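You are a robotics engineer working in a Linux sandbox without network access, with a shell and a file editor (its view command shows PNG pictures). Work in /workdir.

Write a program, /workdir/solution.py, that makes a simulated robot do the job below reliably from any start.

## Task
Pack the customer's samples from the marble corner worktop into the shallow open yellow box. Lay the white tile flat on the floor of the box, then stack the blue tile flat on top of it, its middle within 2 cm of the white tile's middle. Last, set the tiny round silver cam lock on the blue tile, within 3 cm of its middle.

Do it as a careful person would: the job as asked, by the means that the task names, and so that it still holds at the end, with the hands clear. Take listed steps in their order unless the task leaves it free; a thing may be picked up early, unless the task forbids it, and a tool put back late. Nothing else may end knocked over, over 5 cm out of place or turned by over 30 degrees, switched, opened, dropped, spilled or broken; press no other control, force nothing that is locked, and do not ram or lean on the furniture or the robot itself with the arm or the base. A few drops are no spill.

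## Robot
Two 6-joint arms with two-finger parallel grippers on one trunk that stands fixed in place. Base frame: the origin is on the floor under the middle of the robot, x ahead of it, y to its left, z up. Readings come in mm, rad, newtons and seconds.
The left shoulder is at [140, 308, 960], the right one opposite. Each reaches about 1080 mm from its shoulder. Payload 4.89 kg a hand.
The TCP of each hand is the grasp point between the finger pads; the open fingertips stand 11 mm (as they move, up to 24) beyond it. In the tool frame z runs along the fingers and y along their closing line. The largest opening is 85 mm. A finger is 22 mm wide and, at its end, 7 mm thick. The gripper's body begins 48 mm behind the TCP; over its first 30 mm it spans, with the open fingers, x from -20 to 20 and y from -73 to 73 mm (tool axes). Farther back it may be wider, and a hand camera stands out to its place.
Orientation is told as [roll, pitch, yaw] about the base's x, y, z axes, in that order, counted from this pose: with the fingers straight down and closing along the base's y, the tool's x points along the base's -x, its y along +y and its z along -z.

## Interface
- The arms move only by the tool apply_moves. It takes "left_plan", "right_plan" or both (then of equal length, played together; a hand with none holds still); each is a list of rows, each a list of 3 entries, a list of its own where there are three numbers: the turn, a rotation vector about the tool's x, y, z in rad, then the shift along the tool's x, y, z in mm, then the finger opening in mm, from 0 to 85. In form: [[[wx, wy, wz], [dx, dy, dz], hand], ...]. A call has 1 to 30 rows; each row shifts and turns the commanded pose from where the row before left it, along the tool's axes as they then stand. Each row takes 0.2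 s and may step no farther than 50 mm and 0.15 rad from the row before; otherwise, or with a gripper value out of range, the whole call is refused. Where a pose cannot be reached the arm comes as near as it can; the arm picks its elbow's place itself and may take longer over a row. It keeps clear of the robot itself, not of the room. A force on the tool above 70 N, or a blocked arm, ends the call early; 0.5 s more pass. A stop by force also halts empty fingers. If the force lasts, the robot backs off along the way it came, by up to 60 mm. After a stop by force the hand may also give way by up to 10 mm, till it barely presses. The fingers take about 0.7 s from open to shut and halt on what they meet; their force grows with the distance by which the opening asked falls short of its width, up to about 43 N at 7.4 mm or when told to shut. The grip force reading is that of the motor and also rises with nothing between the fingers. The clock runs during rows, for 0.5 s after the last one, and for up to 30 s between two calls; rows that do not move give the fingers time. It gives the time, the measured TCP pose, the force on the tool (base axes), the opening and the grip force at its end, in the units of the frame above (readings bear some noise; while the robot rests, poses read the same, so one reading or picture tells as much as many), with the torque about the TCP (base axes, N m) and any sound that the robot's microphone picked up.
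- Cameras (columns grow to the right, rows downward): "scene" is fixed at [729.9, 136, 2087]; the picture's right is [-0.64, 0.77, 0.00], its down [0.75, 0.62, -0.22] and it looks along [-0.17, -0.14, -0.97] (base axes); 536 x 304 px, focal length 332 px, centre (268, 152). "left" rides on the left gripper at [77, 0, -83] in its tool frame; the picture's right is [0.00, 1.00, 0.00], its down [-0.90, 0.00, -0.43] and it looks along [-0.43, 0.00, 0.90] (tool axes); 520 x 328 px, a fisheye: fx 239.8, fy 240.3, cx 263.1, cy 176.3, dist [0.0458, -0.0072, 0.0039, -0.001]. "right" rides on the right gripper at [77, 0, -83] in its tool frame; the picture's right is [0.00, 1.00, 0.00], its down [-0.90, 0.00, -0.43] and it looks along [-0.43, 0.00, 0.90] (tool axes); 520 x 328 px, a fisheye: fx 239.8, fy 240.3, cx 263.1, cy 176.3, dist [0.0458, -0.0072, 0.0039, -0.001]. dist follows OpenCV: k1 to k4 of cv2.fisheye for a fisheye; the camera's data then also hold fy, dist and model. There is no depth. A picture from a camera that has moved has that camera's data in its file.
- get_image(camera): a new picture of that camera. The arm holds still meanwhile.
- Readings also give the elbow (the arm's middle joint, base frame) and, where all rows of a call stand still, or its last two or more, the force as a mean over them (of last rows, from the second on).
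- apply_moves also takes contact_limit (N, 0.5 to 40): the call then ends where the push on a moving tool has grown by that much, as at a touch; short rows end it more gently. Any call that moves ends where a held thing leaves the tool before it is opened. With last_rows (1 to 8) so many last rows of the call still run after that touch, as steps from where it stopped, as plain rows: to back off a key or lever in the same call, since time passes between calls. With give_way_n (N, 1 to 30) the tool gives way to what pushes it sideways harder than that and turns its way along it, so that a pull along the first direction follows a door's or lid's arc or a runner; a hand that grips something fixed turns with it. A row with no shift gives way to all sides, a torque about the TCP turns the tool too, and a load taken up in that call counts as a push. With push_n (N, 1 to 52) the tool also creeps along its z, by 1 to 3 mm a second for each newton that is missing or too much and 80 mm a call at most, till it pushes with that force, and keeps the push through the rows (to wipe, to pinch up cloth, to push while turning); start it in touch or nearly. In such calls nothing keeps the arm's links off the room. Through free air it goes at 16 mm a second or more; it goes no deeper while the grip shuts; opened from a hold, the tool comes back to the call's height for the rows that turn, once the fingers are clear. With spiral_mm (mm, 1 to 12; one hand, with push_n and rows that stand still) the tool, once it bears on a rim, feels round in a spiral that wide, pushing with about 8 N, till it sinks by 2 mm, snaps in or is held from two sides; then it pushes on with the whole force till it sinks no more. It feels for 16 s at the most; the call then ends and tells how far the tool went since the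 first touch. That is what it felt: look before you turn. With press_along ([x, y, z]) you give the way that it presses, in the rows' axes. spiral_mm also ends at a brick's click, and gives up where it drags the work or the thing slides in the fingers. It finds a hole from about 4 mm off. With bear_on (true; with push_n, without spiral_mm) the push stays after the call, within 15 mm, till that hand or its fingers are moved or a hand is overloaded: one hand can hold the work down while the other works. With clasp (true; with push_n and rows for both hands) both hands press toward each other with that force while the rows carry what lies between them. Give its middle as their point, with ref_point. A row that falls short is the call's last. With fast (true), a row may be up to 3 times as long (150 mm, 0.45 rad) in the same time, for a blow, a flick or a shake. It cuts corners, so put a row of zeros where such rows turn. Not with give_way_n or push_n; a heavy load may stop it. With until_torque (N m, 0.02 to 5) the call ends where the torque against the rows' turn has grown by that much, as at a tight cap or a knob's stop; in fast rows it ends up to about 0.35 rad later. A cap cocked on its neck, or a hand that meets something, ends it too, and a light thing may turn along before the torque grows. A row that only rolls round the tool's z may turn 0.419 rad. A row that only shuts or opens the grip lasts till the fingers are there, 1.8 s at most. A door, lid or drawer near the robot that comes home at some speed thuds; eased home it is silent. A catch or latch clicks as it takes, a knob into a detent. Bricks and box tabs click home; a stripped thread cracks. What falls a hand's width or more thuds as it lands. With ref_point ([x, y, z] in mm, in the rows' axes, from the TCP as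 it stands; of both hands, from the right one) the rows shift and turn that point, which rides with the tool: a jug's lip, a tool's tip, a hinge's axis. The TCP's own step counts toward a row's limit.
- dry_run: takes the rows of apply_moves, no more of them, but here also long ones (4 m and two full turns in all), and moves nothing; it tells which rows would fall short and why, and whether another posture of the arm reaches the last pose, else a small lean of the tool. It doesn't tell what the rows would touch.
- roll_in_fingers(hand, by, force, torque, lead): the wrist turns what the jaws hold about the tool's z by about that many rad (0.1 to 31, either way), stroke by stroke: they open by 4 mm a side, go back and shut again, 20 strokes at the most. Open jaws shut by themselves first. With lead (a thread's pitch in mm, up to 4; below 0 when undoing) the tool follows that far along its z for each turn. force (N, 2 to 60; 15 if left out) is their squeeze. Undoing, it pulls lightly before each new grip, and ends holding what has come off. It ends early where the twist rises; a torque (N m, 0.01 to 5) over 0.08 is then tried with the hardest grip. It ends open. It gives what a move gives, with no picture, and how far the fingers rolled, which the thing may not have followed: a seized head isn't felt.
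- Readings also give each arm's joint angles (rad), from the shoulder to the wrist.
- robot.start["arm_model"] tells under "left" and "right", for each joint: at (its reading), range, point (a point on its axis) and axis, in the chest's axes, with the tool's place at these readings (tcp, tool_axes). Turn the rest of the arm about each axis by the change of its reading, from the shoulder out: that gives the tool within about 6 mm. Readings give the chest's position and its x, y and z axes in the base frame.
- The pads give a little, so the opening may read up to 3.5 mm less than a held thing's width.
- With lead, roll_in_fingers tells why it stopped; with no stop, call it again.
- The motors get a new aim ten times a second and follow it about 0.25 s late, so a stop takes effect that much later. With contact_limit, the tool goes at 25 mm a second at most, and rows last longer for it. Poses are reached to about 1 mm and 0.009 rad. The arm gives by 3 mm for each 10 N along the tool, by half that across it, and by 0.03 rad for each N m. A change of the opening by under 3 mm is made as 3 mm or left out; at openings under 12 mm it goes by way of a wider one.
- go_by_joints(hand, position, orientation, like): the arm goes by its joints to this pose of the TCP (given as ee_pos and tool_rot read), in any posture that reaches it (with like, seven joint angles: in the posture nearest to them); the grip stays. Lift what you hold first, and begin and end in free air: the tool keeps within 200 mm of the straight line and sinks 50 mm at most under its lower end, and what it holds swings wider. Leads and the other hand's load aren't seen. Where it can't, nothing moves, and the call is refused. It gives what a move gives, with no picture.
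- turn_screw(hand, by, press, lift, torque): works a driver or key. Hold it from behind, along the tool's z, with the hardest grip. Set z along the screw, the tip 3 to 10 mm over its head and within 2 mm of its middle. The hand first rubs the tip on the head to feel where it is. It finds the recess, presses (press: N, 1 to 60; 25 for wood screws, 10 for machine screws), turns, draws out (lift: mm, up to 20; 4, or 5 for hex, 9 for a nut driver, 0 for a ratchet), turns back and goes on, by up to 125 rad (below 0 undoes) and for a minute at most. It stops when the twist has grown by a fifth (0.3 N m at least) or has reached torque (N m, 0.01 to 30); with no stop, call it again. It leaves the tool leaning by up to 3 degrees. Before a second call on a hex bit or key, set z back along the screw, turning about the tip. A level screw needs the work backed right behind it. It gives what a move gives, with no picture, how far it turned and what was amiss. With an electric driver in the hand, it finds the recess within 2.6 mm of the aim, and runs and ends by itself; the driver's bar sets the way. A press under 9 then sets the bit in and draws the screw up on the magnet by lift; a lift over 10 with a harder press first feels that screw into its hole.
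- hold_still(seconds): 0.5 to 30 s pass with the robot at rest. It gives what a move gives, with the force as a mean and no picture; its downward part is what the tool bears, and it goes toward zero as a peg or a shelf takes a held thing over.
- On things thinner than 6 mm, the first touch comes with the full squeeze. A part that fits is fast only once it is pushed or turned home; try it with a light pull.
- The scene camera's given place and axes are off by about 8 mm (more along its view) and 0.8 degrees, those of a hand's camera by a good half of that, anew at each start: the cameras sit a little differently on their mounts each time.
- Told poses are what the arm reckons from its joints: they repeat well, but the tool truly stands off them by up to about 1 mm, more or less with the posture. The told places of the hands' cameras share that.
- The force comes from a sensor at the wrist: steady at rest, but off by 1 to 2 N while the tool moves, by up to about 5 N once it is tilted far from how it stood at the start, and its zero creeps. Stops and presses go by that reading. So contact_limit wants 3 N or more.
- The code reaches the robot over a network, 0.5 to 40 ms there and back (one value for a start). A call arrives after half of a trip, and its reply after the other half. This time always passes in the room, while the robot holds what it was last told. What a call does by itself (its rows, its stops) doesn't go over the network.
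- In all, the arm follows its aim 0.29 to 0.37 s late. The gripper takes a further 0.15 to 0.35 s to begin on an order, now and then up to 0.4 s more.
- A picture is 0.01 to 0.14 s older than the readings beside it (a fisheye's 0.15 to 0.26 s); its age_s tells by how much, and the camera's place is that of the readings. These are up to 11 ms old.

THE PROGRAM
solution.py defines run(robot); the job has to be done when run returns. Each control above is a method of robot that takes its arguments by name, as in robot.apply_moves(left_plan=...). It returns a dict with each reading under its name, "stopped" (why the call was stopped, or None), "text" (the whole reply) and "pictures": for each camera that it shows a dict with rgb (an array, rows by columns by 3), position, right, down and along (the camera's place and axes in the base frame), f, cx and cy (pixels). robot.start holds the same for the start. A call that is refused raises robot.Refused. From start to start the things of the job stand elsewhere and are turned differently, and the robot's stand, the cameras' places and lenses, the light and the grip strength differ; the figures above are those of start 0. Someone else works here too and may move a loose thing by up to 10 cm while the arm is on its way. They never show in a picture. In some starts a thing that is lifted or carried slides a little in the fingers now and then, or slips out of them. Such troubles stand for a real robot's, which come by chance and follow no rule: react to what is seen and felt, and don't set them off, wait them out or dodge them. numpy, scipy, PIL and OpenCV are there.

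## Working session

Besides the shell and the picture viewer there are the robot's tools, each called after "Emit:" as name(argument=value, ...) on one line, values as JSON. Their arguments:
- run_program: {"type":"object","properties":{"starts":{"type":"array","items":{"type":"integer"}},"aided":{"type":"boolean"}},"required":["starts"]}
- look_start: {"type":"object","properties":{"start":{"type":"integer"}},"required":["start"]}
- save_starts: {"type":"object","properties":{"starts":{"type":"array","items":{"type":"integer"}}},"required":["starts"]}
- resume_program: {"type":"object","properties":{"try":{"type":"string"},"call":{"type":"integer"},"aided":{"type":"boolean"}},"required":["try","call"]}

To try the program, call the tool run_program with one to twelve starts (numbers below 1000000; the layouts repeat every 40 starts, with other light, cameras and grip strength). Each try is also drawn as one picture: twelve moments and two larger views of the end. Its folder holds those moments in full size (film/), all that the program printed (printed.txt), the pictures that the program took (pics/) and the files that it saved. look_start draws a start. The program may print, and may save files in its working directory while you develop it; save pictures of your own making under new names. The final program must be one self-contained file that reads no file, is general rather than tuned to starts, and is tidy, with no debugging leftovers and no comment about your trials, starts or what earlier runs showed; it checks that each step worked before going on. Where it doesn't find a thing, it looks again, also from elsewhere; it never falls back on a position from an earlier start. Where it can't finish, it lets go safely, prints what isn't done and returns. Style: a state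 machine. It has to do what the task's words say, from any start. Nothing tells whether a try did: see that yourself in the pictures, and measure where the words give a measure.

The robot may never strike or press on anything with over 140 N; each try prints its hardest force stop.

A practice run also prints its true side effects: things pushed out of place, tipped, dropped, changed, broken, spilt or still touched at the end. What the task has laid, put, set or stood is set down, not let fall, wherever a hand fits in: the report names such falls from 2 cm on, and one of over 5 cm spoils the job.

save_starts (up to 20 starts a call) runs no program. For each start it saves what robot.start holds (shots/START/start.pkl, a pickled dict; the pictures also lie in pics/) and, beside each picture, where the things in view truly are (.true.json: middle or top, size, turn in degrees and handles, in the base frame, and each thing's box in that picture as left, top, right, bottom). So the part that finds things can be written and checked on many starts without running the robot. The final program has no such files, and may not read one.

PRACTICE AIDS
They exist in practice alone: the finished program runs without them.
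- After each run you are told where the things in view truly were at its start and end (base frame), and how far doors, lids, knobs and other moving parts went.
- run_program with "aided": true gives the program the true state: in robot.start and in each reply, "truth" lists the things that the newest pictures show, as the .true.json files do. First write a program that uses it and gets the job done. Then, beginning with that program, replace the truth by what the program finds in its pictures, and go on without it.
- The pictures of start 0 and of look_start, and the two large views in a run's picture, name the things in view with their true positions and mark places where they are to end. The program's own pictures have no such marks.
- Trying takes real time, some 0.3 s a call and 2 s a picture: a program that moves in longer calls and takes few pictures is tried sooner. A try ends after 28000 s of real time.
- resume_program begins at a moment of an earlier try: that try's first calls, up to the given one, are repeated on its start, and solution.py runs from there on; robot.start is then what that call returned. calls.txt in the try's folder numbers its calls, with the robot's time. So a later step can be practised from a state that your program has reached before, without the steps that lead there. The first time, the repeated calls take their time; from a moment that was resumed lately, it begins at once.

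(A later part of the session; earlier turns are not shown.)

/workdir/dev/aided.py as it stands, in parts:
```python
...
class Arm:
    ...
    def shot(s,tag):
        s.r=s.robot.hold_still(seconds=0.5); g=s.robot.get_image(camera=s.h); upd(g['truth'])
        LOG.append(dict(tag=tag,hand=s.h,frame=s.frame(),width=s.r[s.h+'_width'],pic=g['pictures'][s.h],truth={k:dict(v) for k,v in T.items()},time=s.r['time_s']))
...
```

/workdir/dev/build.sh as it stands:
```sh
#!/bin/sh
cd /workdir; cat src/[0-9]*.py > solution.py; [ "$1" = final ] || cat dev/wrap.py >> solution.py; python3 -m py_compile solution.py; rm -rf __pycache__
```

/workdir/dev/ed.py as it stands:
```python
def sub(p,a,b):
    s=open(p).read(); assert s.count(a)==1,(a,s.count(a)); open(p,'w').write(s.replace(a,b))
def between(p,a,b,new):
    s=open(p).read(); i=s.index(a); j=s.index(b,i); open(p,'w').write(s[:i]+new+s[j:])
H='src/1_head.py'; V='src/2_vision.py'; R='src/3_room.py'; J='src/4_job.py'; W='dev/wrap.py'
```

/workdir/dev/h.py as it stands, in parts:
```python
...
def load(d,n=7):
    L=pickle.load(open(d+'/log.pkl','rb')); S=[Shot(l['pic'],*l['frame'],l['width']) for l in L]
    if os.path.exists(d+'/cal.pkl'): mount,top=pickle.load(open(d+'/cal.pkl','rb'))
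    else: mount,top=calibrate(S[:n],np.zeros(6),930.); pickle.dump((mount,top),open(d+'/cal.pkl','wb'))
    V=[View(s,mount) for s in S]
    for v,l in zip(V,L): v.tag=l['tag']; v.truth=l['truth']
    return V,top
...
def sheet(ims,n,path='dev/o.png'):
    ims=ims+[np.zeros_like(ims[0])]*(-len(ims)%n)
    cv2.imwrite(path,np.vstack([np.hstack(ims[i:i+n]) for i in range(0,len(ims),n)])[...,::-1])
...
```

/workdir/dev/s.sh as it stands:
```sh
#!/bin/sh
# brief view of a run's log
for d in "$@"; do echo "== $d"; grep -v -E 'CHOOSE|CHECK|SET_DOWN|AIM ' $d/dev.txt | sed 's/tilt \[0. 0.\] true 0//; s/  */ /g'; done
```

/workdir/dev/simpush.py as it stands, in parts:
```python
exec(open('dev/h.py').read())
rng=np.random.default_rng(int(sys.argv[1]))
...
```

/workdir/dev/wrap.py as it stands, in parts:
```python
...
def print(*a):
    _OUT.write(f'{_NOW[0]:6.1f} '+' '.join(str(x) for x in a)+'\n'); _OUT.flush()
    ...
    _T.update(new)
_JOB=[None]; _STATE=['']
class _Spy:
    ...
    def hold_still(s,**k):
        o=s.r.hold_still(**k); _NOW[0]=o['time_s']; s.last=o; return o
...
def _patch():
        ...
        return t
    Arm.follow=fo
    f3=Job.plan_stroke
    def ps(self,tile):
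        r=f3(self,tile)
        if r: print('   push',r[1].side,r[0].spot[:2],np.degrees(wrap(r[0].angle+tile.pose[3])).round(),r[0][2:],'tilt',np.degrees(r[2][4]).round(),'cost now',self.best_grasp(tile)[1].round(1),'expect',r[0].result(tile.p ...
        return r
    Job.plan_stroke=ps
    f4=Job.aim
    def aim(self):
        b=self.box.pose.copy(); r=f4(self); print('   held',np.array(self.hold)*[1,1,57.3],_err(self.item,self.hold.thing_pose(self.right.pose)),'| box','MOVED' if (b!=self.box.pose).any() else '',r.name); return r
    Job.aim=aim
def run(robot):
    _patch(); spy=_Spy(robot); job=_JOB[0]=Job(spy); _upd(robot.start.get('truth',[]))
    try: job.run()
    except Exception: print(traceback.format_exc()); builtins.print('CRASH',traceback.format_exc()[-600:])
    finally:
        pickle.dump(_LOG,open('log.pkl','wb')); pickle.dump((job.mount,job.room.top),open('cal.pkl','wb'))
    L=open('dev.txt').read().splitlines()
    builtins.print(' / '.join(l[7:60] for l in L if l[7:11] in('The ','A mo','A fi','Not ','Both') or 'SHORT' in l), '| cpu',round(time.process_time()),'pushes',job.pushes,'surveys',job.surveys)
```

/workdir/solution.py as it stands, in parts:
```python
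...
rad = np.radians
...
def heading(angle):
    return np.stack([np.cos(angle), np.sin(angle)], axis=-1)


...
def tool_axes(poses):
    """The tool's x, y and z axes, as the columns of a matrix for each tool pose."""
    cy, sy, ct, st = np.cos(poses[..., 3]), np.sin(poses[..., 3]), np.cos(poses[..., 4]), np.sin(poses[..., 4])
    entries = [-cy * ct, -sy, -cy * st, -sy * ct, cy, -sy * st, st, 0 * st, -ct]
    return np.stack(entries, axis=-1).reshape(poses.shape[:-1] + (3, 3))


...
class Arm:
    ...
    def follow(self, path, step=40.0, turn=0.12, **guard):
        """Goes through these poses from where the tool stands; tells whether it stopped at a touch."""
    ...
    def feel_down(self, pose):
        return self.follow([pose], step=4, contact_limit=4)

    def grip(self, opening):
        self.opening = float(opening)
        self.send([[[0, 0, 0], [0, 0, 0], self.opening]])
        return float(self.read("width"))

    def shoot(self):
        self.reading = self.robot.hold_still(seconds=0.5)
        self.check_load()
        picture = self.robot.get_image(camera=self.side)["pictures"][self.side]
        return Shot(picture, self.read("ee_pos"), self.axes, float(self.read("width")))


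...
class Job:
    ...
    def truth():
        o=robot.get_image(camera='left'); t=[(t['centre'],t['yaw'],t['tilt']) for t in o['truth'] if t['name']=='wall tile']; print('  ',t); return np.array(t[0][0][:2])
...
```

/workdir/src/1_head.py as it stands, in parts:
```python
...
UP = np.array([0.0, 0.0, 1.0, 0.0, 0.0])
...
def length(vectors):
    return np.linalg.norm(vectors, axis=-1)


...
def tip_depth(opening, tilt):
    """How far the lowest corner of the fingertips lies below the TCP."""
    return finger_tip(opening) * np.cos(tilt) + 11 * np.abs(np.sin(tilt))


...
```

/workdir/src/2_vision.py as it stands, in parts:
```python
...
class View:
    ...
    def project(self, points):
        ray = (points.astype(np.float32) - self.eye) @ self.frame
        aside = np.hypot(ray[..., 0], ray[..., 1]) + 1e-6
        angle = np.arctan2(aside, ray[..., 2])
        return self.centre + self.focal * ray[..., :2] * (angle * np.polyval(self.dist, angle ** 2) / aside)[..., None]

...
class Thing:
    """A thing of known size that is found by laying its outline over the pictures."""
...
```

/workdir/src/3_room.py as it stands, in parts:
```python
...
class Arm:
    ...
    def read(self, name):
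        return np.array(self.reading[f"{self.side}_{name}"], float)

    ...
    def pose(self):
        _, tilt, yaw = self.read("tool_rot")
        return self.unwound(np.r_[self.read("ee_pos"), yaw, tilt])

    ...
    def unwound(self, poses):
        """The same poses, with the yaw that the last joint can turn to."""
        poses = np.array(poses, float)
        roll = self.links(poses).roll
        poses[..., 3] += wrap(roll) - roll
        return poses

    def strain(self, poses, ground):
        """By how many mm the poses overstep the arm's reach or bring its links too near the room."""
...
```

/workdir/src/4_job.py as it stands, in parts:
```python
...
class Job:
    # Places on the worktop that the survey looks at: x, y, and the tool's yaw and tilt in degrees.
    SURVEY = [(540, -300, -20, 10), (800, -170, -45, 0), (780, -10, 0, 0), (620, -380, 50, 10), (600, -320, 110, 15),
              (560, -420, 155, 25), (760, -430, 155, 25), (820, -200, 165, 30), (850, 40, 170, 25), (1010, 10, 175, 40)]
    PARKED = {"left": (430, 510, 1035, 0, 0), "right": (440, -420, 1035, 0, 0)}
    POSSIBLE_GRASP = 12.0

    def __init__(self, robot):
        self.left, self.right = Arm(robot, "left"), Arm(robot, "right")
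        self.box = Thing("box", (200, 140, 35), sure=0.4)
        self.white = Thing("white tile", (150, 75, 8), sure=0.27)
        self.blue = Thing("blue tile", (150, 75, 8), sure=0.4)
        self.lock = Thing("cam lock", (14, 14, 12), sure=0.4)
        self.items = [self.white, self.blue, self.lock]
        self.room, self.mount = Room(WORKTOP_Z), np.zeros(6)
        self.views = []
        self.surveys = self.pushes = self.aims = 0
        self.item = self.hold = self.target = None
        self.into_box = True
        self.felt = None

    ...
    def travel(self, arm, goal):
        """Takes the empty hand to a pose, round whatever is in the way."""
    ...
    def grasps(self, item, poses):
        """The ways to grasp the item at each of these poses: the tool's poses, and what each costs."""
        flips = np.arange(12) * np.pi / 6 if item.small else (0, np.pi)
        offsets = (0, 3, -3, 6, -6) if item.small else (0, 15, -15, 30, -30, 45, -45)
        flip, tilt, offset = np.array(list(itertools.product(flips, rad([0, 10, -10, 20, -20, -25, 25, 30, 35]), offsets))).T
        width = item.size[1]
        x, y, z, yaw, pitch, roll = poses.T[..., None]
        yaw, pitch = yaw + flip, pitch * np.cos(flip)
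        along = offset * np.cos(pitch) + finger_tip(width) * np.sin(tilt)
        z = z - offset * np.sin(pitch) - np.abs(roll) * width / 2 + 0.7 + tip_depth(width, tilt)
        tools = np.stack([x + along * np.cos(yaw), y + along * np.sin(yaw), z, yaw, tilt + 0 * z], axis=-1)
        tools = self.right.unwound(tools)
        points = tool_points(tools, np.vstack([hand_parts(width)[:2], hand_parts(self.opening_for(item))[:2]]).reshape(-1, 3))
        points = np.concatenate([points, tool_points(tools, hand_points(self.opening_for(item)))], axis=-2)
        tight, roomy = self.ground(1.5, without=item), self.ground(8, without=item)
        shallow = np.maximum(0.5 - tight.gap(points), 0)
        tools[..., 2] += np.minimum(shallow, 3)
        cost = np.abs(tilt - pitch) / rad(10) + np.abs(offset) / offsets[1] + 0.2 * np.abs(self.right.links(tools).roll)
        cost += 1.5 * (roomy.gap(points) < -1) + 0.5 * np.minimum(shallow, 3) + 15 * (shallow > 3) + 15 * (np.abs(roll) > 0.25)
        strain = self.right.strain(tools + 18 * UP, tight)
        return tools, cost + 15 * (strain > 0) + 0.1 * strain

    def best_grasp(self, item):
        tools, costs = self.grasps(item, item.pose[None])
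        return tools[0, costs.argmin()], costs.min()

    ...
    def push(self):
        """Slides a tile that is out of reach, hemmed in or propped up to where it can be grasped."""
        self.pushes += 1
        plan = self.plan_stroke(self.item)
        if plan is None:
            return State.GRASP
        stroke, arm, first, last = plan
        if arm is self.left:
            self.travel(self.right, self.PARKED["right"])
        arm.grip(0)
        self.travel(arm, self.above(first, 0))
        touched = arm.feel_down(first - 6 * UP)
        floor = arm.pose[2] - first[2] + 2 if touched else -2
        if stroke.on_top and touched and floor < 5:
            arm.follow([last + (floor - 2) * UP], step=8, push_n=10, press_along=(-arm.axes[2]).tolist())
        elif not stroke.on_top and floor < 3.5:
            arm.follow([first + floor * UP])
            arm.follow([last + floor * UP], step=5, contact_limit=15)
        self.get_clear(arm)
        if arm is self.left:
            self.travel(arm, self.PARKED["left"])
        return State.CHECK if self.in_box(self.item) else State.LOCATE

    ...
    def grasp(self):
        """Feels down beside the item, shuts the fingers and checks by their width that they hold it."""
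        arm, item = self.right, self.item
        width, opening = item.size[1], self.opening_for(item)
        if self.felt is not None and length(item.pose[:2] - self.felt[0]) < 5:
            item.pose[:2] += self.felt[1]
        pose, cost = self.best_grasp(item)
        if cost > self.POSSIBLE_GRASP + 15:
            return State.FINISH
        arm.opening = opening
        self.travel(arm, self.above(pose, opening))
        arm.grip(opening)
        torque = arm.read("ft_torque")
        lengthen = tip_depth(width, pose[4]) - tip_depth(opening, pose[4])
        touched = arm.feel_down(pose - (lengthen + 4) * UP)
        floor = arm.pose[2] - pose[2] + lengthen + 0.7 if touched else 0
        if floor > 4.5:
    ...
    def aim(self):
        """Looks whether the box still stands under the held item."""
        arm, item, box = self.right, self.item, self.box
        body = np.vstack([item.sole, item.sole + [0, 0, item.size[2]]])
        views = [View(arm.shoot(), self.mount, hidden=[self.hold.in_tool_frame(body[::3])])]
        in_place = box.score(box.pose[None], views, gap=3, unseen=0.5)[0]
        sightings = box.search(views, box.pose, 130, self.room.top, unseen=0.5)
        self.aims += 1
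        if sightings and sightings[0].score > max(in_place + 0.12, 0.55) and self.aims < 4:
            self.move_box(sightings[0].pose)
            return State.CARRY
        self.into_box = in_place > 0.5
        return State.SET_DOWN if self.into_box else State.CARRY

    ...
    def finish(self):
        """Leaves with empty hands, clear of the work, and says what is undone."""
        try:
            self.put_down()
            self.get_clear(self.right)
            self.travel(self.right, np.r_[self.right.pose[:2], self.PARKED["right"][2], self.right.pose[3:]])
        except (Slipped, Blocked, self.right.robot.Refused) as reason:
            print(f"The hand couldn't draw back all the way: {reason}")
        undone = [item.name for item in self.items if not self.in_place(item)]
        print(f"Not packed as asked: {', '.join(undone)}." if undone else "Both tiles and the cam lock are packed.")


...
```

```bash
cd /workdir; python3 - <<'E'
exec(open('dev/ed.py').read())
sub(J,'''        strain = self.right.strain(tools + 18 * UP, tight)
        return tools, cost + 15 * (strain > 0) + 0.1 * strain
''','''        strain = self.right.strain(tools + 18 * UP, tight)
        over_box = np.stack(np.broadcast_arrays(*self.box.pose[:2], self.box.pose[2] + 45 + tip_depth(width, tilt),
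                                                self.box.pose[3] + np.array(flips)[:, None], tilt), axis=-1)
        cost += np.minimum(self.right.strain(self.right.unwound(over_box), tight).min(0), 4)
        return tools, cost + 15 * (strain > 0) + 0.1 * strain
''')
sub(J,'self.into_box = in_place > 0.5','self.into_box = in_place > 0.35')
sub(J,'"right": (440, -420, 1035, 0, 0)','"right": (410, -420, 1045, 0, 0)')
sub(J,'''            self.travel(self.right, np.r_[self.right.pose[:2], self.PARKED["right"][2], self.right.pose[3:]])
''','''            self.travel(self.right, self.PARKED["right"])
''')
sub(J,"self.surveys = self.pushes = self.aims = 0","self.surveys = self.pushes = self.picks = self.aims = 0")
sub(J,'''        if cost > self.POSSIBLE_GRASP + 15:
''','''        self.picks += 1
        if cost > self.POSSIBLE_GRASP + 15 or self.picks > 24:
''')
sub(W,"'MOVED' if (b!=self.box.pose).any() else '',r.name)","'MOVED' if (b!=self.box.pose).any() else '',r.name,_SC[0])")
sub(W,"    f4=Job.aim\n","""    f5=Thing.score
    def sc(self,poses,views,gap=2.0,unseen=0.0):
        r=f5(self,poses,views,gap,unseen)
        if gap==3 and unseen and len(poses)==1: _SC[0]=round(float(r[0]),2)
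        return r
    Thing.score=sc
    f4=Job.aim
""")
sub(W,"_JOB=[None];","_JOB=[None]; _SC=[0];")
sub(W,"'surveys',job.surveys)","'surveys',job.surveys,'end',job.room.end_x)")
E
dev/build.sh
```

```text
(no output)
```

Emit:
run_program(starts=[19,6,7,10,17,12], aided=true)

```text
start 19: the program ran to its end; ended at 235 s after 121 calls; force stops 0; side effects: none; picture: runs/019_start19/film.png
truly, at the start (base frame, mm): wall tile middle [1034.0, 38.0, 934.0], turned 175.0 degrees; kit tray top [708.0, -257.0, 934.0], turned -153.0 degrees; wall tile middle [861.0, -15.0, 934.0], turned -90.0 degrees; cam lock middle [768.0, -422.0, 936.0], turned 84.0 degrees; kit tray middle [708.0, -257.0, 947.0], turned -153.0 degrees; left base top drawer middle [598.0, -343.0, 787.0], slid to 0.0 (shut 0.0, open 380.0)
truly, at the end (base frame, mm): wall tile middle [707.0, -258.0, 938.0], turned 117.0 degrees; kit tray top [708.0, -257.0, 934.0], turned -153.0 degrees; wall tile middle [708.0, -255.0, 946.0], turned -62.0 degrees; cam lock middle [708.0, -256.0, 956.0], turned 87.0 degrees; left base top drawer middle [598.0, -343.0, 787.0], slid to 0.0 (shut 0.0, open 380.0); kit tray middle [708.0, -257.0, 947.0], turned -153.0 degrees
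truly, parts that move: left base top drawer slides from 0 (shut) to 380 (open) mm: 0 at the start, 0 to 0 on the way, 0 at the end
   SHORT left [968.2 -50.8 964.2   2.3   1.1] [-1.4 - /    SHORT left [ 430.  510. 1035.    0.    0.] [ 2.4   / Both tiles and the cam lock are packed. | cpu 28 pushes 2 surveys 1 end 460.0

start 6: the program ran to its end; ended at 189 s after 105 calls; force stops 0; side effects: none; picture: runs/019_start6/film.png
truly, at the start (base frame, mm): wall tile middle [987.0, 49.0, 934.0], turned 75.0 degrees; kit tray top [733.0, -423.0, 934.0], turned 73.0 degrees; wall tile middle [764.0, -230.0, 934.0], turned -90.0 degrees; cam lock middle [586.0, -345.0, 936.0], turned 157.0 degrees
truly, at the end (base frame, mm): wall tile middle [734.0, -424.0, 938.0], turned -17.0 degrees; kit tray top [733.0, -423.0, 934.0], turned 73.0 degrees; wall tile middle [735.0, -424.0, 946.0], turned -18.0 degrees; left base top drawer middle [598.0, -343.0, 787.0], slid to 0.0 (shut 0.0, open 380.0); kit tray middle [733.0, -423.0, 947.0], turned 73.0 degrees
truly, parts that move: left base top drawer slides from 0 (shut) to 380 (open) mm: 0 at the start, 0 to 0 on the way, 0 at the end; left base middle drawer slides from 0 (shut) to 380 (open) mm: 0 at the start, 0 to 0 on the way, 0 at the end
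   SHORT right [ 410. -420. 1045.    0.    0.] [ 1.9  / Both tiles and the cam lock are packed. | cpu 23 pushes 1 surveys 1 end 464.0

start 7: the program ran to its end; ended at 320 s after 209 calls; force stops 0; side effects: none; picture: runs/019_start7/film.png
truly, at the start (base frame, mm): wall tile middle [752.0, 53.0, 934.0], turned 67.0 degrees; kit tray top [477.0, -210.0, 934.0], turned 132.0 degrees; wall tile middle [755.0, -292.0, 934.0], turned -90.0 degrees; cam lock middle [677.0, -431.0, 936.0], turned 37.0 degrees; kit tray middle [477.0, -210.0, 947.0], turned 132.0 degrees; left base top drawer middle [498.0, -343.0, 787.0], slid to 0.0 (shut 0.0, open 380.0)
truly, at the end (base frame, mm): wall tile middle [479.0, -211.0, 938.0], turned 42.0 degrees; kit tray top [477.0, -210.0, 934.0], turned 132.0 degrees; wall tile middle [477.0, -210.0, 946.0], turned -139.0 degrees; cam lock middle [478.0, -209.0, 956.0], turned 56.0 degrees; kit tray middle [477.0, -210.0, 947.0], turned 132.0 degrees; left base top drawer middle [498.0, -343.0, 787.0], slid to 0.0 (shut 0.0, open 380.0)
truly, parts that move: left base top drawer slides from 0 (shut) to 380 (open) mm: 0 at the start, 0 to 0 on the way, 0 at the end; right sink cupboard door turns from 0 (shut) to 100 (open) degrees: 0 at the start, 0 to 0 on the way, 0 at the end; left base middle drawer slides from 0 (shut) to 380 (open) mm: 0 at the start, 0 to 0 on the way, 0 at the end
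The white tile slipped out of the fingers. / The white tile slipped out of the fingers. / The blue tile slipped out of the fingers. / The blue tile slipped out of the fingers. / The blue tile slipped out of the fingers. / The blue tile slipped out of the fingers. / Both tiles and the cam lock are packed. | cpu 49 pushes 0 surveys 1 end 362.0

start 10: the program ran to its end; ended at 215 s after 145 calls; force stops 0; side effects: none; picture: runs/019_start10/film.png
truly, at the start (base frame, mm): wall tile middle [894.0, 66.0, 934.0], turned -75.0 degrees; kit tray top [624.0, -338.0, 934.0], turned -52.0 degrees; wall tile middle [904.0, -158.0, 934.0], turned -90.0 degrees; cam lock middle [819.0, -418.0, 936.0], turned 107.0 degrees; kit tray middle [624.0, -338.0, 947.0], turned -52.0 degrees; left base top drawer middle [598.0, -343.0, 787.0], slid to 0.0 (shut 0.0, open 380.0)
truly, at the end (base frame, mm): wall tile middle [625.0, -337.0, 938.0], turned -142.0 degrees; kit tray top [624.0, -338.0, 934.0], turned -52.0 degrees; wall tile middle [628.0, -341.0, 946.0], turned -142.0 degrees; cam lock middle [627.0, -341.0, 956.0], turned 21.0 degrees; kit tray middle [624.0, -338.0, 947.0], turned -52.0 degrees; left base top drawer middle [598.0, -343.0, 787.0], slid to 0.0 (shut 0.0, open 380.0)
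truly, parts that move: left base top drawer slides from 0 (shut) to 380 (open) mm: 0 at the start, 0 to 0 on the way, 0 at the end; left base middle drawer slides from 0 (shut) to 380 (open) mm: 0 at the start, 0 to 0 on the way, 0 at the end
The white tile slipped out of the fingers. / The blue tile slipped out of the fingers. / The fingers didn't get hold of the cam lock. / Both tiles and the cam lock are packed. | cpu 31 pushes 0 surveys 1 end 462.0

start 17: the program ran to its end; ended at 197 s after 125 calls; force stops 0; side effects: none; picture: runs/019_start17/film.png
truly, at the start (base frame, mm): wall tile middle [909.0, 67.0, 934.0], turned -114.0 degrees; kit tray top [645.0, -412.0, 934.0], turned 115.0 degrees; wall tile middle [953.0, -183.0, 934.0], turned -90.0 degrees; cam lock middle [807.0, -158.0, 936.0], turned 171.0 degrees; kit tray middle [645.0, -412.0, 947.0], turned 115.0 degrees; left base top drawer middle [598.0, -343.0, 787.0], slid to 0.0 (shut 0.0, open 380.0)
truly, at the end (base frame, mm): wall tile middle [645.0, -413.0, 938.0], turned -155.0 degrees; kit tray top [645.0, -412.0, 934.0], turned 115.0 degrees; wall tile middle [645.0, -416.0, 946.0], turned -155.0 degrees; cam lock middle [644.0, -417.0, 956.0], turned 177.0 degrees; kit tray middle [645.0, -412.0, 947.0], turned 115.0 degrees; left base top drawer middle [598.0, -343.0, 787.0], slid to 0.0 (shut 0.0, open 380.0)
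truly, parts that move: left base top drawer slides from 0 (shut) to 380 (open) mm: 0 at the start, 0 to 0 on the way, 0 at the end
The white tile slipped out of the fingers. / Both tiles and the cam lock are packed. | cpu 26 pushes 0 surveys 1 end 462.0

start 12: the program ran to its end; ended at 148 s after 95 calls; force stops 0; side effects: none; picture: runs/019_start12/film.png
truly, at the start (base frame, mm): wall tile middle [851.0, 97.0, 934.0], turned -4.0 degrees; kit tray top [794.0, -311.0, 934.0], turned -1.0 degrees; wall tile middle [934.0, -56.0, 934.0], turned -90.0 degrees
truly, at the end (base frame, mm): wall tile middle [795.0, -310.0, 938.0], turned -92.0 degrees; kit tray top [794.0, -311.0, 934.0], turned -1.0 degrees; wall tile middle [798.0, -309.0, 946.0], turned -91.0 degrees; left base top drawer middle [597.0, -344.0, 787.0], slid to 0.0 (shut 0.0, open 380.0); kit tray middle [794.0, -311.0, 947.0], turned -1.0 degrees
truly, parts that move: left base top drawer slides from 0 (shut) to 380 (open) mm: 0 at the start, 0 to 0 on the way, 0 at the end; right sink cupboard door turns from 0 (shut) to 100 (open) degrees: 0 at the start, 0 to 0 on the way, 0 at the end
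Both tiles and the cam lock are packed. | cpu 21 pushes 0 surveys 1 end 464.0
```

```bash
cd /workdir; grep -H 'truth lock' runs/019_start{6,12}/dev.txt | tail -3; dev/s.sh runs/019_start19 | sed -n '8,32p' | cut -c1-170;  dev/s.sh runs/019_start7 | grep -E 'STOP|truth|held|feel' | cut -c1-170;  dev/s.sh runs/019_start10 runs/019_start17 | grep -E 'STOP|truth|held|SHORT' | cut -c1-170; grep -h SHORT runs/019_start6/dev.txt
```

```text
runs/019_start6/dev.txt: 183.6    truth lock [735.0, -425.0, 979.0] -> [734.0, -424.0, 956.0] 170.0 tilt 0
runs/019_start12/dev.txt: 142.0    truth lock [797.0, -307.0, 980.0] -> [798.0, -308.0, 956.0] 57.0 tilt 0
 39.8 LOCATE WHITE 
 60.0 find white tile v10 n1 0.70 [1031.2 37. 930.7] err [ 1.2 -2.7 0.7] -0.2 
 60.0 PUSH WHITE 
 60.0 push left [-45. -15.] -140.0 (85, True) tilt 60.0 cost now 30.4 expect [976.2 -15.9 72.2]
 76.9 feel True F 0.4 4.4 above end; pose [1032.5 2.3 960.5] [131.4 60.3]
 80.7 SHORT left [968.2 -50.8 964.2 2.3 1.1] [-1.4 -1.7 -3.8 0. -0. ]
 87.1 LOCATE WHITE 
 94.5 truth white [1034.0, 38.0, 934.0] -> [963.0, -2.0, 934.0] 173.0 tilt 0
 94.5 truth blue [861.0, -15.0, 934.0] -> [848.0, -15.0, 934.0] -96.0 tilt 0
 94.5 find white tile v11 n1 0.13 [961.8 -7.5 930.7] err [ 5.6 -0.6 0.7] 0.7 
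 98.9 find white tile v12 n2 0.72 [961.6 -2.9 930.7] err [ 1.1 -1.2 0.7] 0.1 
 101.8 find white tile v13 n2 0.85 [961.8 -2.9 930.7] err [ 1. -1.1 0.7] 0.5 
 101.8 PUSH WHITE 
 101.8 push left [75. 0.] -76.0 (85, False) tilt 35.0 cost now 26.8 expect [964.1 -81.7 69.7]
 117.2 feel True F 0.0 4.6 above end; pose [961.3 96.5 957. ] [134.6 35.4]
 129.8 SHORT left [ 430. 510. 1035. 0. 0.] [ 2.4 2.2 3. -0. 0. ]
 129.8 LOCATE WHITE 
 136.0 truth white [963.0, -2.0, 934.0] -> [961.0, -79.0, 934.0] 161.0 tilt 0
 136.0 find white tile v14 n1 0.41 [958.5 -80.5 930.7] err [ 2.2 -1.9 0.7] 0.9 
 139.2 find white tile v15 n2 0.83 [959. -79.1 930.7] err [ 0.7 -1.9 0.7] 0.1 
 139.2 GRASP WHITE 
 144.7 feel False F 3.7 2.3 above end; pose [956.9 -85.5 944.2] [-108.8 30. ]
 147.1 CARRY WHITE 
 158.0 feel True F 1.0 7.1 above end; pose [ 700. -261.6 951.8] [-152.9 30.1]
 171.2 truth white [708.0, -258.0, 976.0] -> [707.0, -258.0, 938.0] 117.0 tilt 0
 62.7 feel False F 4.2 1.7 above end; pose [749.3 54.7 940.6] [-22.9 -0.1]
 67.9 STOP row 5 (right hand): the held thing left the tool; t [755.1, -27.8, 959.7] [ 0.3 0. -23.8] w 60.3 was 75.2 F [0.1, 0.3, -0.1]
 74.3 truth white [752.0, 53.0, 934.0] -> [754.0, 30.0, 934.0] 67.0 tilt 0
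 89.4 feel True F 0.9 1.8 above end; pose [752.2 31.6 940.7] [-23. 0.2]
 97.7 STOP row 19 (right hand): the held thing left the tool; [662.3, -303.1, 964.5] [ 0.1 -0.2 -44.6] w 60.3 was 75.2 F [0.5, 0.2, 2.7]
 104.0 truth white [754.0, 30.0, 934.0] -> [680.0, -281.0, 942.0] 51.0 tilt 0
 119.8 feel False F 0.2 0.5 above end; pose [ 678.2 -279.5 947.2] [-39.9 0.1]
 132.8 feel True F -1.4 6.8 above end; pose [ 476.6 -208.8 950.6] [-48.5 -0.4]
 140.1 truth white [478.0, -211.0, 978.0] -> [479.0, -211.0, 938.0] 42.0 tilt 0
 152.8 feel True F 1.2 1.6 above end; pose [ 754.7 -290.4 940.5] [ 0.3 -0.2]
 160.3 STOP row 13 (right hand): the held thing left the tool; [560.0, -301.4, 989.2] [ 0.2 0.3 -48.1] w 60.3 was 74.8 F [-0.3, -0.5, 0.1]
 166.8 truth blue [755.0, -292.0, 934.0] -> [597.0, -343.0, 934.0] -138.0 tilt 0
 182.9 feel True F 0.7 2.2 above end; pose [ 594.9 -340.1 941.1] [-48.2 -0.5]
 187.2 STOP row 4 (right hand): the held thing left the tool; t [594.9, -340.1, 989.1] [ 0.2 0.1 -48.7] w 60.3 was 75.2 F [-0.1, -0.1, -0.3]
 206.7 feel True F 0.6 2.0 above end; pose [ 595.3 -340. 940.9] [-49.1 0.2]
 211.9 STOP row 1 (right hand): the held thing left the tool; t [597.0, -343.7, 987.7] [ 0. -0.2 -48.6] w 60.3 was 75.2 F [0.5, -0.1, 0.1]
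 231.3 feel True F 1.0 1.9 above end; pose [ 594.8 -339.5 940.8] [-49.1 0. ]
 239.0 STOP row 11 (right hand): the held thing left the tool; [478.4, -210.6, 989.1] [ -0.3 -0.2 -48.6] w 60.3 was 74.8 F [0.6, -0.5, 0.1]
 245.5 truth blue [596.0, -342.0, 934.0] -> [499.0, -235.0, 958.0] -139.0 tilt 9
 268.9 feel False F 0.4 0.2 above end; pose [ 498.8 -232.8 962.4] [-48.8 -9.9]
 277.8 feel True F -1.3 6.3 above end; pose [ 476.8 -209.8 959. ] [-48.6 -1.9]
 285.0 truth blue [478.0, -211.0, 980.0] -> [477.0, -210.0, 946.0] -139.0 tilt 0
 296.9 feel True F 0.8 2.3 above end; pose [ 677.1 -433.8 953.1] [0.1 0.3]
 310.0 feel True F 1.9 5.9 above end; pose [ 476.9 -208.8 974.6] [10.7 -0.1]
 315.4 truth lock [478.0, -208.0, 980.0] -> [478.0, -209.0, 956.0] 56.0 tilt 0
 68.3 STOP row 12 (right hand): the held thing left the tool; [628.8, -343.7, 991.1] [ 0.4 -20. -51.8] w 60.5 was 74.8 F [0.7, -0.6, -0.4]
 74.9 truth white [894.0, 66.0, 934.0] -> [655.0, -379.0, 957.0] -142.0 tilt 15
 112.8 truth white [624.0, -338.0, 980.0] -> [625.0, -337.0, 938.0] -142.0 tilt 0
 127.2 STOP row 5 (right hand): the held thing left the tool; t [876.6, -252.8, 959.0] [ 0.2 0.1 -18.1] w 60.5 was 74.8 F [0.4, 0.0, 0.2]
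 132.7 truth blue [904.0, -158.0, 934.0] -> [900.0, -192.0, 934.0] -96.0 tilt 0
 169.6 truth blue [628.0, -342.0, 977.0] -> [628.0, -341.0, 946.0] -142.0 tilt 0
 186.3 truth lock [819.0, -418.0, 936.0] -> [794.0, -476.0, 936.0] 14.0 tilt 0
 211.1 truth lock [628.0, -340.0, 980.0] -> [627.0, -341.0, 956.0] 21.0 tilt 0
 60.0 STOP row 9 (right hand): the held thing left the tool; t [838.3, -78.9, 964.3] [ -0.5 34.9 141.5] w 60.4 was 74.8 F [-1.3, 1.8, -0.7]
 73.4 truth white [909.0, 67.0, 934.0] -> [877.0, -29.0, 934.0] -120.0 tilt 0
 128.1 truth white [644.0, -414.0, 978.0] -> [645.0, -413.0, 938.0] -155.0 tilt 0
 161.8 truth blue [644.0, -415.0, 976.0] -> [645.0, -416.0, 946.0] -155.0 tilt 0
 192.7 truth lock [645.0, -417.0, 981.0] -> [644.0, -417.0, 956.0] 177.0 tilt 0
  55.7    SHORT right [ 410. -420. 1045.    0.    0.] [ 1.9 -0.8  4.2  0.   0. ]
```

```bash
cd /workdir; tail -9 runs/019_start12/dev.txt | cut -c1-150; awk '$2>126' runs/019_start12/calls.txt; cat src/*.py > solution.py; cat >> solution.py <<'E'
def run(robot):
    np.set_printoptions(suppress=True,precision=1,linewidth=200)
    import pickle
    class R:
        start=dict(pickle.load(open('/workdir/shots/0/start.pkl','rb')),**{k:v for k,v in robot.start.items() if k!='pictures'})
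    arm=Arm(R,'right'); arm.robot=robot; arm.reading=robot.hold_still(seconds=.5); arm.opening=0.
    p=arm.pose; print(p)
    yaw,tilt=rad(179),rad(62)
    arm.follow([np.r_[p[:3],yaw,0]])
    q=np.r_[p[:2]+heading(yaw)*18*np.sin(tilt),990,yaw,tilt]
    arm.follow([q]); print(arm.feel_down(q-40*UP),arm.pose); arm.grip(36); arm.follow([arm.pose+25*UP])
    for t,d in ((20,125),(0,80)):
        g=np.r_[p[:2],950,rad(91),rad(t)]; g[:3]-=d*tool_axes(g)[:,2]; arm.opening=85.; arm.follow([g]); arm.shoot()
E
```

```text
 135.4    feel True F 1.6 6.4 above end; pose [ 799.3 -308.3  974.7] [-30.6   0.1]
 138.0 CHECK CAM 
 142.0    truth lock [797.0, -307.0, 980.0] -> [798.0, -308.0, 956.0] 57.0 tilt 0
 142.0    find box v20 n1 0.63 [ 796.  -309.8  930.8] err [2.  1.2 1.3] 0.0 tilt [0. 0.] true 0
 142.0    find blue tile v20 n1 0.83 [ 799.2 -307.6  942.8] err [1.2 1.4 0.8] -0.2 tilt [0. 0.] true 0
 142.0    find cam lock v20 n1 0.87 [ 800.2 -306.   950.8] err [-0.8 -2.8  0.8] 0.0 tilt [0. 0.] true 0
 142.0 CHOOSE CAM 
 142.0 FINISH CAM 
 147.7 Both tiles and the cam lock are packed.
83 126.1 s apply_moves
84 128.2 s apply_moves
85 131.9 s apply_moves
86 132.9 s hold_still
87 132.9 s get_image
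88 135.4 s apply_moves
89 136.8 s apply_moves
90 138.0 s apply_moves
91 141.0 s apply_moves
92 142.0 s hold_still
93 142.0 s get_image
94 144.1 s apply_moves
95 147.7 s apply_moves
```

Emit:
resume_program(try="runs/019_start12", call=87, aided=true)

```text
start 12: the program ran to its end; ended at 153 s after 13 calls; force stops 0; side effects: none; picture: runs/020_start12/film.png
truly, at the start (base frame, mm): wall tile middle [851.0, 97.0, 934.0], turned -4.0 degrees; kit tray top [794.0, -311.0, 934.0], turned -1.0 degrees; wall tile middle [934.0, -56.0, 934.0], turned -90.0 degrees
truly, at the end (base frame, mm): wall tile middle [795.0, -310.0, 938.0], turned -92.0 degrees; kit tray top [794.0, -311.0, 934.0], turned -1.0 degrees; wall tile middle [798.0, -309.0, 946.0], turned -91.0 degrees; cam lock middle [804.0, -305.0, 956.0], turned -95.0 degrees; kit tray middle [794.0, -311.0, 947.0], turned -1.0 degrees; faucet carton middle [1042.0, -423.0, 1005.0], turned 171.0 degrees; left base top drawer middle [597.0, -344.0, 787.0], slid to 0.0 (shut 0.0, open 380.0); hinge plate middle [795.0, -448.0, 1412.0], turned -176.0 degrees; hinge plate middle [797.0, -516.0, 1412.0], turned -180.0 degrees; electrical box middle [870.0, -478.0, 1438.0], turned 177.0 degrees
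truly, parts that move: left base top drawer slides from 0 (shut) to 380 (open) mm: 0 at the start, 0 to 0 on the way, 0 at the end; right sink cupboard door turns from 0 (shut) to 100 (open) degrees: 0 at the start, 0 to 0 on the way, 0 at the end
[ 798.8 -307.1  999.1   -0.5    0. ]
False [ 792.  -302.5  986.3    3.     0.5]
```

```bash
cd /workdir; sed -i 's/yaw,tilt=rad(179),rad(62)/yaw,tilt=rad(150),rad(62)/' solution.py
```

```text
(no output)
```

Emit:
resume_program(try="runs/019_start12", call=87, aided=true)

```text
start 12: the program ran to its end; ended at 153 s after 12 calls; force stops 0; side effects: cam tipped; picture: runs/021_start12/film.png
truly, at the start (base frame, mm): wall tile middle [851.0, 97.0, 934.0], turned -4.0 degrees; kit tray top [794.0, -311.0, 934.0], turned -1.0 degrees; wall tile middle [934.0, -56.0, 934.0], turned -90.0 degrees
truly, at the end (base frame, mm): wall tile middle [795.0, -310.0, 938.0], turned -92.0 degrees; kit tray top [794.0, -311.0, 934.0], turned -1.0 degrees; wall tile middle [798.0, -309.0, 946.0], turned -91.0 degrees; cam lock middle [796.0, -307.0, 957.0], turned -120.0 degrees; kit tray middle [794.0, -311.0, 947.0], turned -1.0 degrees; faucet carton middle [1042.0, -423.0, 1005.0], turned 171.0 degrees; left base top drawer middle [597.0, -344.0, 787.0], slid to 0.0 (shut 0.0, open 380.0); hinge plate middle [795.0, -448.0, 1412.0], turned -176.0 degrees; hinge plate middle [797.0, -516.0, 1412.0], turned -180.0 degrees; electrical box middle [870.0, -478.0, 1438.0], turned 177.0 degrees
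truly, parts that move: left base top drawer slides from 0 (shut) to 380 (open) mm: 0 at the start, 0 to 0 on the way, 0 at the end
[ 799.  -307.2  999.1   -0.5    0. ]
True [ 784.9 -299.2  972.3    2.6    1.1]
```

```bash
cd /workdir; ls runs/021_start12/pics | tail -4; grep -l "cam lock slipped\|lock.*slip" runs/*/printed.txt runs/*/dev.txt 2>/dev/null; cat > /tmp/a.py <<'E'
exec(open('dev/h.py').read())
ims=[]
def crop(v,p,r=24):
    u=v.project(np.array(p,float)).round().astype(int); im=np.pad(v.shot.picture['rgb'],((r,r),(r,r),(0,0)))[u[1]:u[1]+2*r,u[0]:u[0]+2*r]
    return cv2.resize(im,(160,160),interpolation=cv2.INTER_CUBIC)
for d in sorted(glob.glob('runs/015_start[134]*')+glob.glob('runs/019_*')+glob.glob('runs/007_*')):
    if not os.path.exists(d+'/log.pkl'): continue
    V,top=load(d)
    for v in V:
        if 'lock' not in v.truth: continue
        t=v.truth['lock']
        if t['tilt']>20 or v.tag in('aim cam',) and '007' not in d:
            u=v.project(np.array(t['centre'],float))
            if 0<u[0]<520 and 0<u[1]<328 and length(v.eye-t['centre'])<200:
                im=crop(v,t['centre']); cv2.putText(im,f"{d[5:8]}/{d[14:]} {t['tilt']}",(2,12),0,.45,(255,0,0)); ims.append(im)
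for f in sorted(glob.glob('runs/021_start12/pics/*right.png'))[-2:]:
    im=cv2.imread(f)[...,::-1]; ims.append(cv2.resize(im[110:200,220:310],(160,160),interpolation=cv2.INTER_CUBIC))
sheet(ims[:40],8)
E
python3 /tmp/a.py
```

```text
119_right.json
119_right.png
122_right.json
122_right.png
```

View /workdir/dev/o.png

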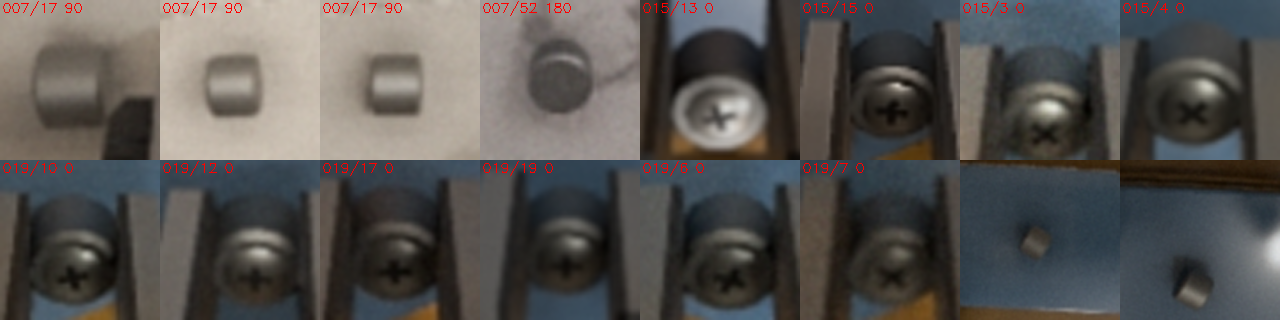

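```bash
cd /workdir; dev/build.sh; wc -l src/*.py; cat src/1_head.py
```

```text
  126 src/1_head.py
  245 src/2_vision.py
  243 src/3_room.py
  606 src/4_job.py
 1220 total
"""Packs the white tile, the blue tile and the cam lock into the yellow box.

The right hand's camera surveys the worktop, and the right hand does the carrying. Either hand may
push a tile to where it can be grasped. Lengths are in mm and angles in rad, in the base frame.

A tool pose is (x, y, z, yaw, tilt): the camera rides on the side that yaw points to, and a positive
tilt leans the hand to that side. A thing's pose is (x, y, z, yaw, pitch, roll) of the middle of its
underside, with its long side along yaw.
"""
import itertools
from collections import namedtuple
from enum import Enum, auto
from functools import cached_property

import cv2
import numpy as np
from scipy import ndimage
from scipy.optimize import least_squares
from scipy.spatial.transform import Rotation

rad = np.radians
UP = np.array([0.0, 0.0, 1.0, 0.0, 0.0])

# The kitchen. The worktop's height and near end are cautious first guesses, which the survey replaces.
WORKTOP_Z, WORKTOP_END_X = 930.0, 360.0
CABINETS_Z, CABINETS_OVERHANG = 1376.0, 15.0
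WALL_Y = -725.0
CLUTTER_HEIGHT = 170.0
BOX_FLOOR, BOX_WALL = 4.0, 5.0
WIDE_OPEN = 85.0


# ---------------------------------------------------------------- geometry

def wrap(angle, period=2 * np.pi):
    return (angle + period / 2) % period - period / 2


def heading(angle):
    return np.stack([np.cos(angle), np.sin(angle)], axis=-1)


def length(vectors):
    return np.linalg.norm(vectors, axis=-1)


def ramp(value, low, high):
    return np.clip((value - low) / (high - low), 0, 1)


def blur(image, sigma):
    return cv2.GaussianBlur(image, (0, 0), sigma)


def disc(radius):
    return cv2.getStructuringElement(cv2.MORPH_ELLIPSE, (2 * radius + 1, 2 * radius + 1))


def plane_grid(low, high, step, z):
    x, y = np.meshgrid(np.arange(low[0], high[0], step), np.arange(low[1], high[1], step), indexing="ij")
    return np.stack([x, y, np.full(x.shape, z)], axis=-1).astype(np.float32)


def tool_axes(poses):
    """The tool's x, y and z axes, as the columns of a matrix for each tool pose."""
    cy, sy, ct, st = np.cos(poses[..., 3]), np.sin(poses[..., 3]), np.cos(poses[..., 4]), np.sin(poses[..., 4])
    entries = [-cy * ct, -sy, -cy * st, -sy * ct, cy, -sy * st, st, 0 * st, -ct]
    return np.stack(entries, axis=-1).reshape(poses.shape[:-1] + (3, 3))


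def thing_axes(poses):
    return Rotation.from_euler("ZYX", poses[..., 3:6].reshape(-1, 3)).as_matrix().reshape(poses.shape[:-1] + (3, 3))


def tool_points(poses, points):
    return poses[..., None, :3] + points @ np.swapaxes(tool_axes(poses), -1, -2)


def thing_points(poses, points):
    return poses[..., None, :3] + points @ np.swapaxes(thing_axes(poses), -1, -2)


def seen_from(pose, xy):
    """Places on the worktop, measured along and across a thing from its middle."""
    shift = xy - pose[:2]
    return np.stack([shift @ heading(pose[3]), shift @ heading(pose[3] + np.pi / 2)], axis=-1)


def finger_tip(opening):
    """How far the fingertips stand beyond the TCP."""
    return np.interp(opening, [14, 30, 50, 75, 85], [23.7, 23.1, 20.5, 14.0, 10.4])


def tip_depth(opening, tilt):
    """How far the lowest corner of the fingertips lies below the TCP."""
    return finger_tip(opening) * np.cos(tilt) + 11 * np.abs(np.sin(tilt))


def hand_parts(opening):
    """Convex lumps that together enclose pads, knuckles, links and palm, in the tool frame."""
    gap, tip = opening / 2, finger_tip(opening)
    link = max(gap + 30, 50)
    prisms = [(11, [(gap, tip), (gap + 7, tip), (gap + 12, tip - 14), (gap + 13, tip - 38), (gap, tip - 38)]),
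              (15, [(gap, tip - 38), (gap + 17, tip - 37), (gap + 26, tip - 44), (gap + 26, -50), (gap - 6, -50)]),
              (20, [(gap + 10, tip - 46), (link, -48), (link - 5, -65), (gap - 6, -65)]),
              (38, [(0, -66), (42, -66), (42, -85), (0, -85)])]
    return [np.array([(x, side * y, z) for x in (-half, 0, half) for y, z in profile])
            for half, profile in prisms for side in (-1, 1)]


def hand_points(opening):
    camera = [(x, y, -68) for x in (60, 100) for y in (-24, 0, 24)]
    wrist = [(50 * np.cos(a), 50 * np.sin(a), z) for a in np.arange(4) * np.pi / 2 for z in (-120, -180)]
    return np.vstack(hand_parts(opening) + [camera, wrist])


def anneal(cost, seed, spread, rounds=8, size=150):
    """Minimises cost(candidates, progress) by sampling ever closer around the best so far."""
    random = np.random.default_rng(0)
    best = seed[None]
    for step in range(rounds):
        noise = random.normal(size=(size,) + seed.shape) * np.asarray(spread) * 0.68 ** step
        pool = np.concatenate([best, best[random.integers(len(best), size=size)] + noise])
        best = pool[np.argsort(cost(pool, step / (rounds - 1)))[:10]]
    return best
```

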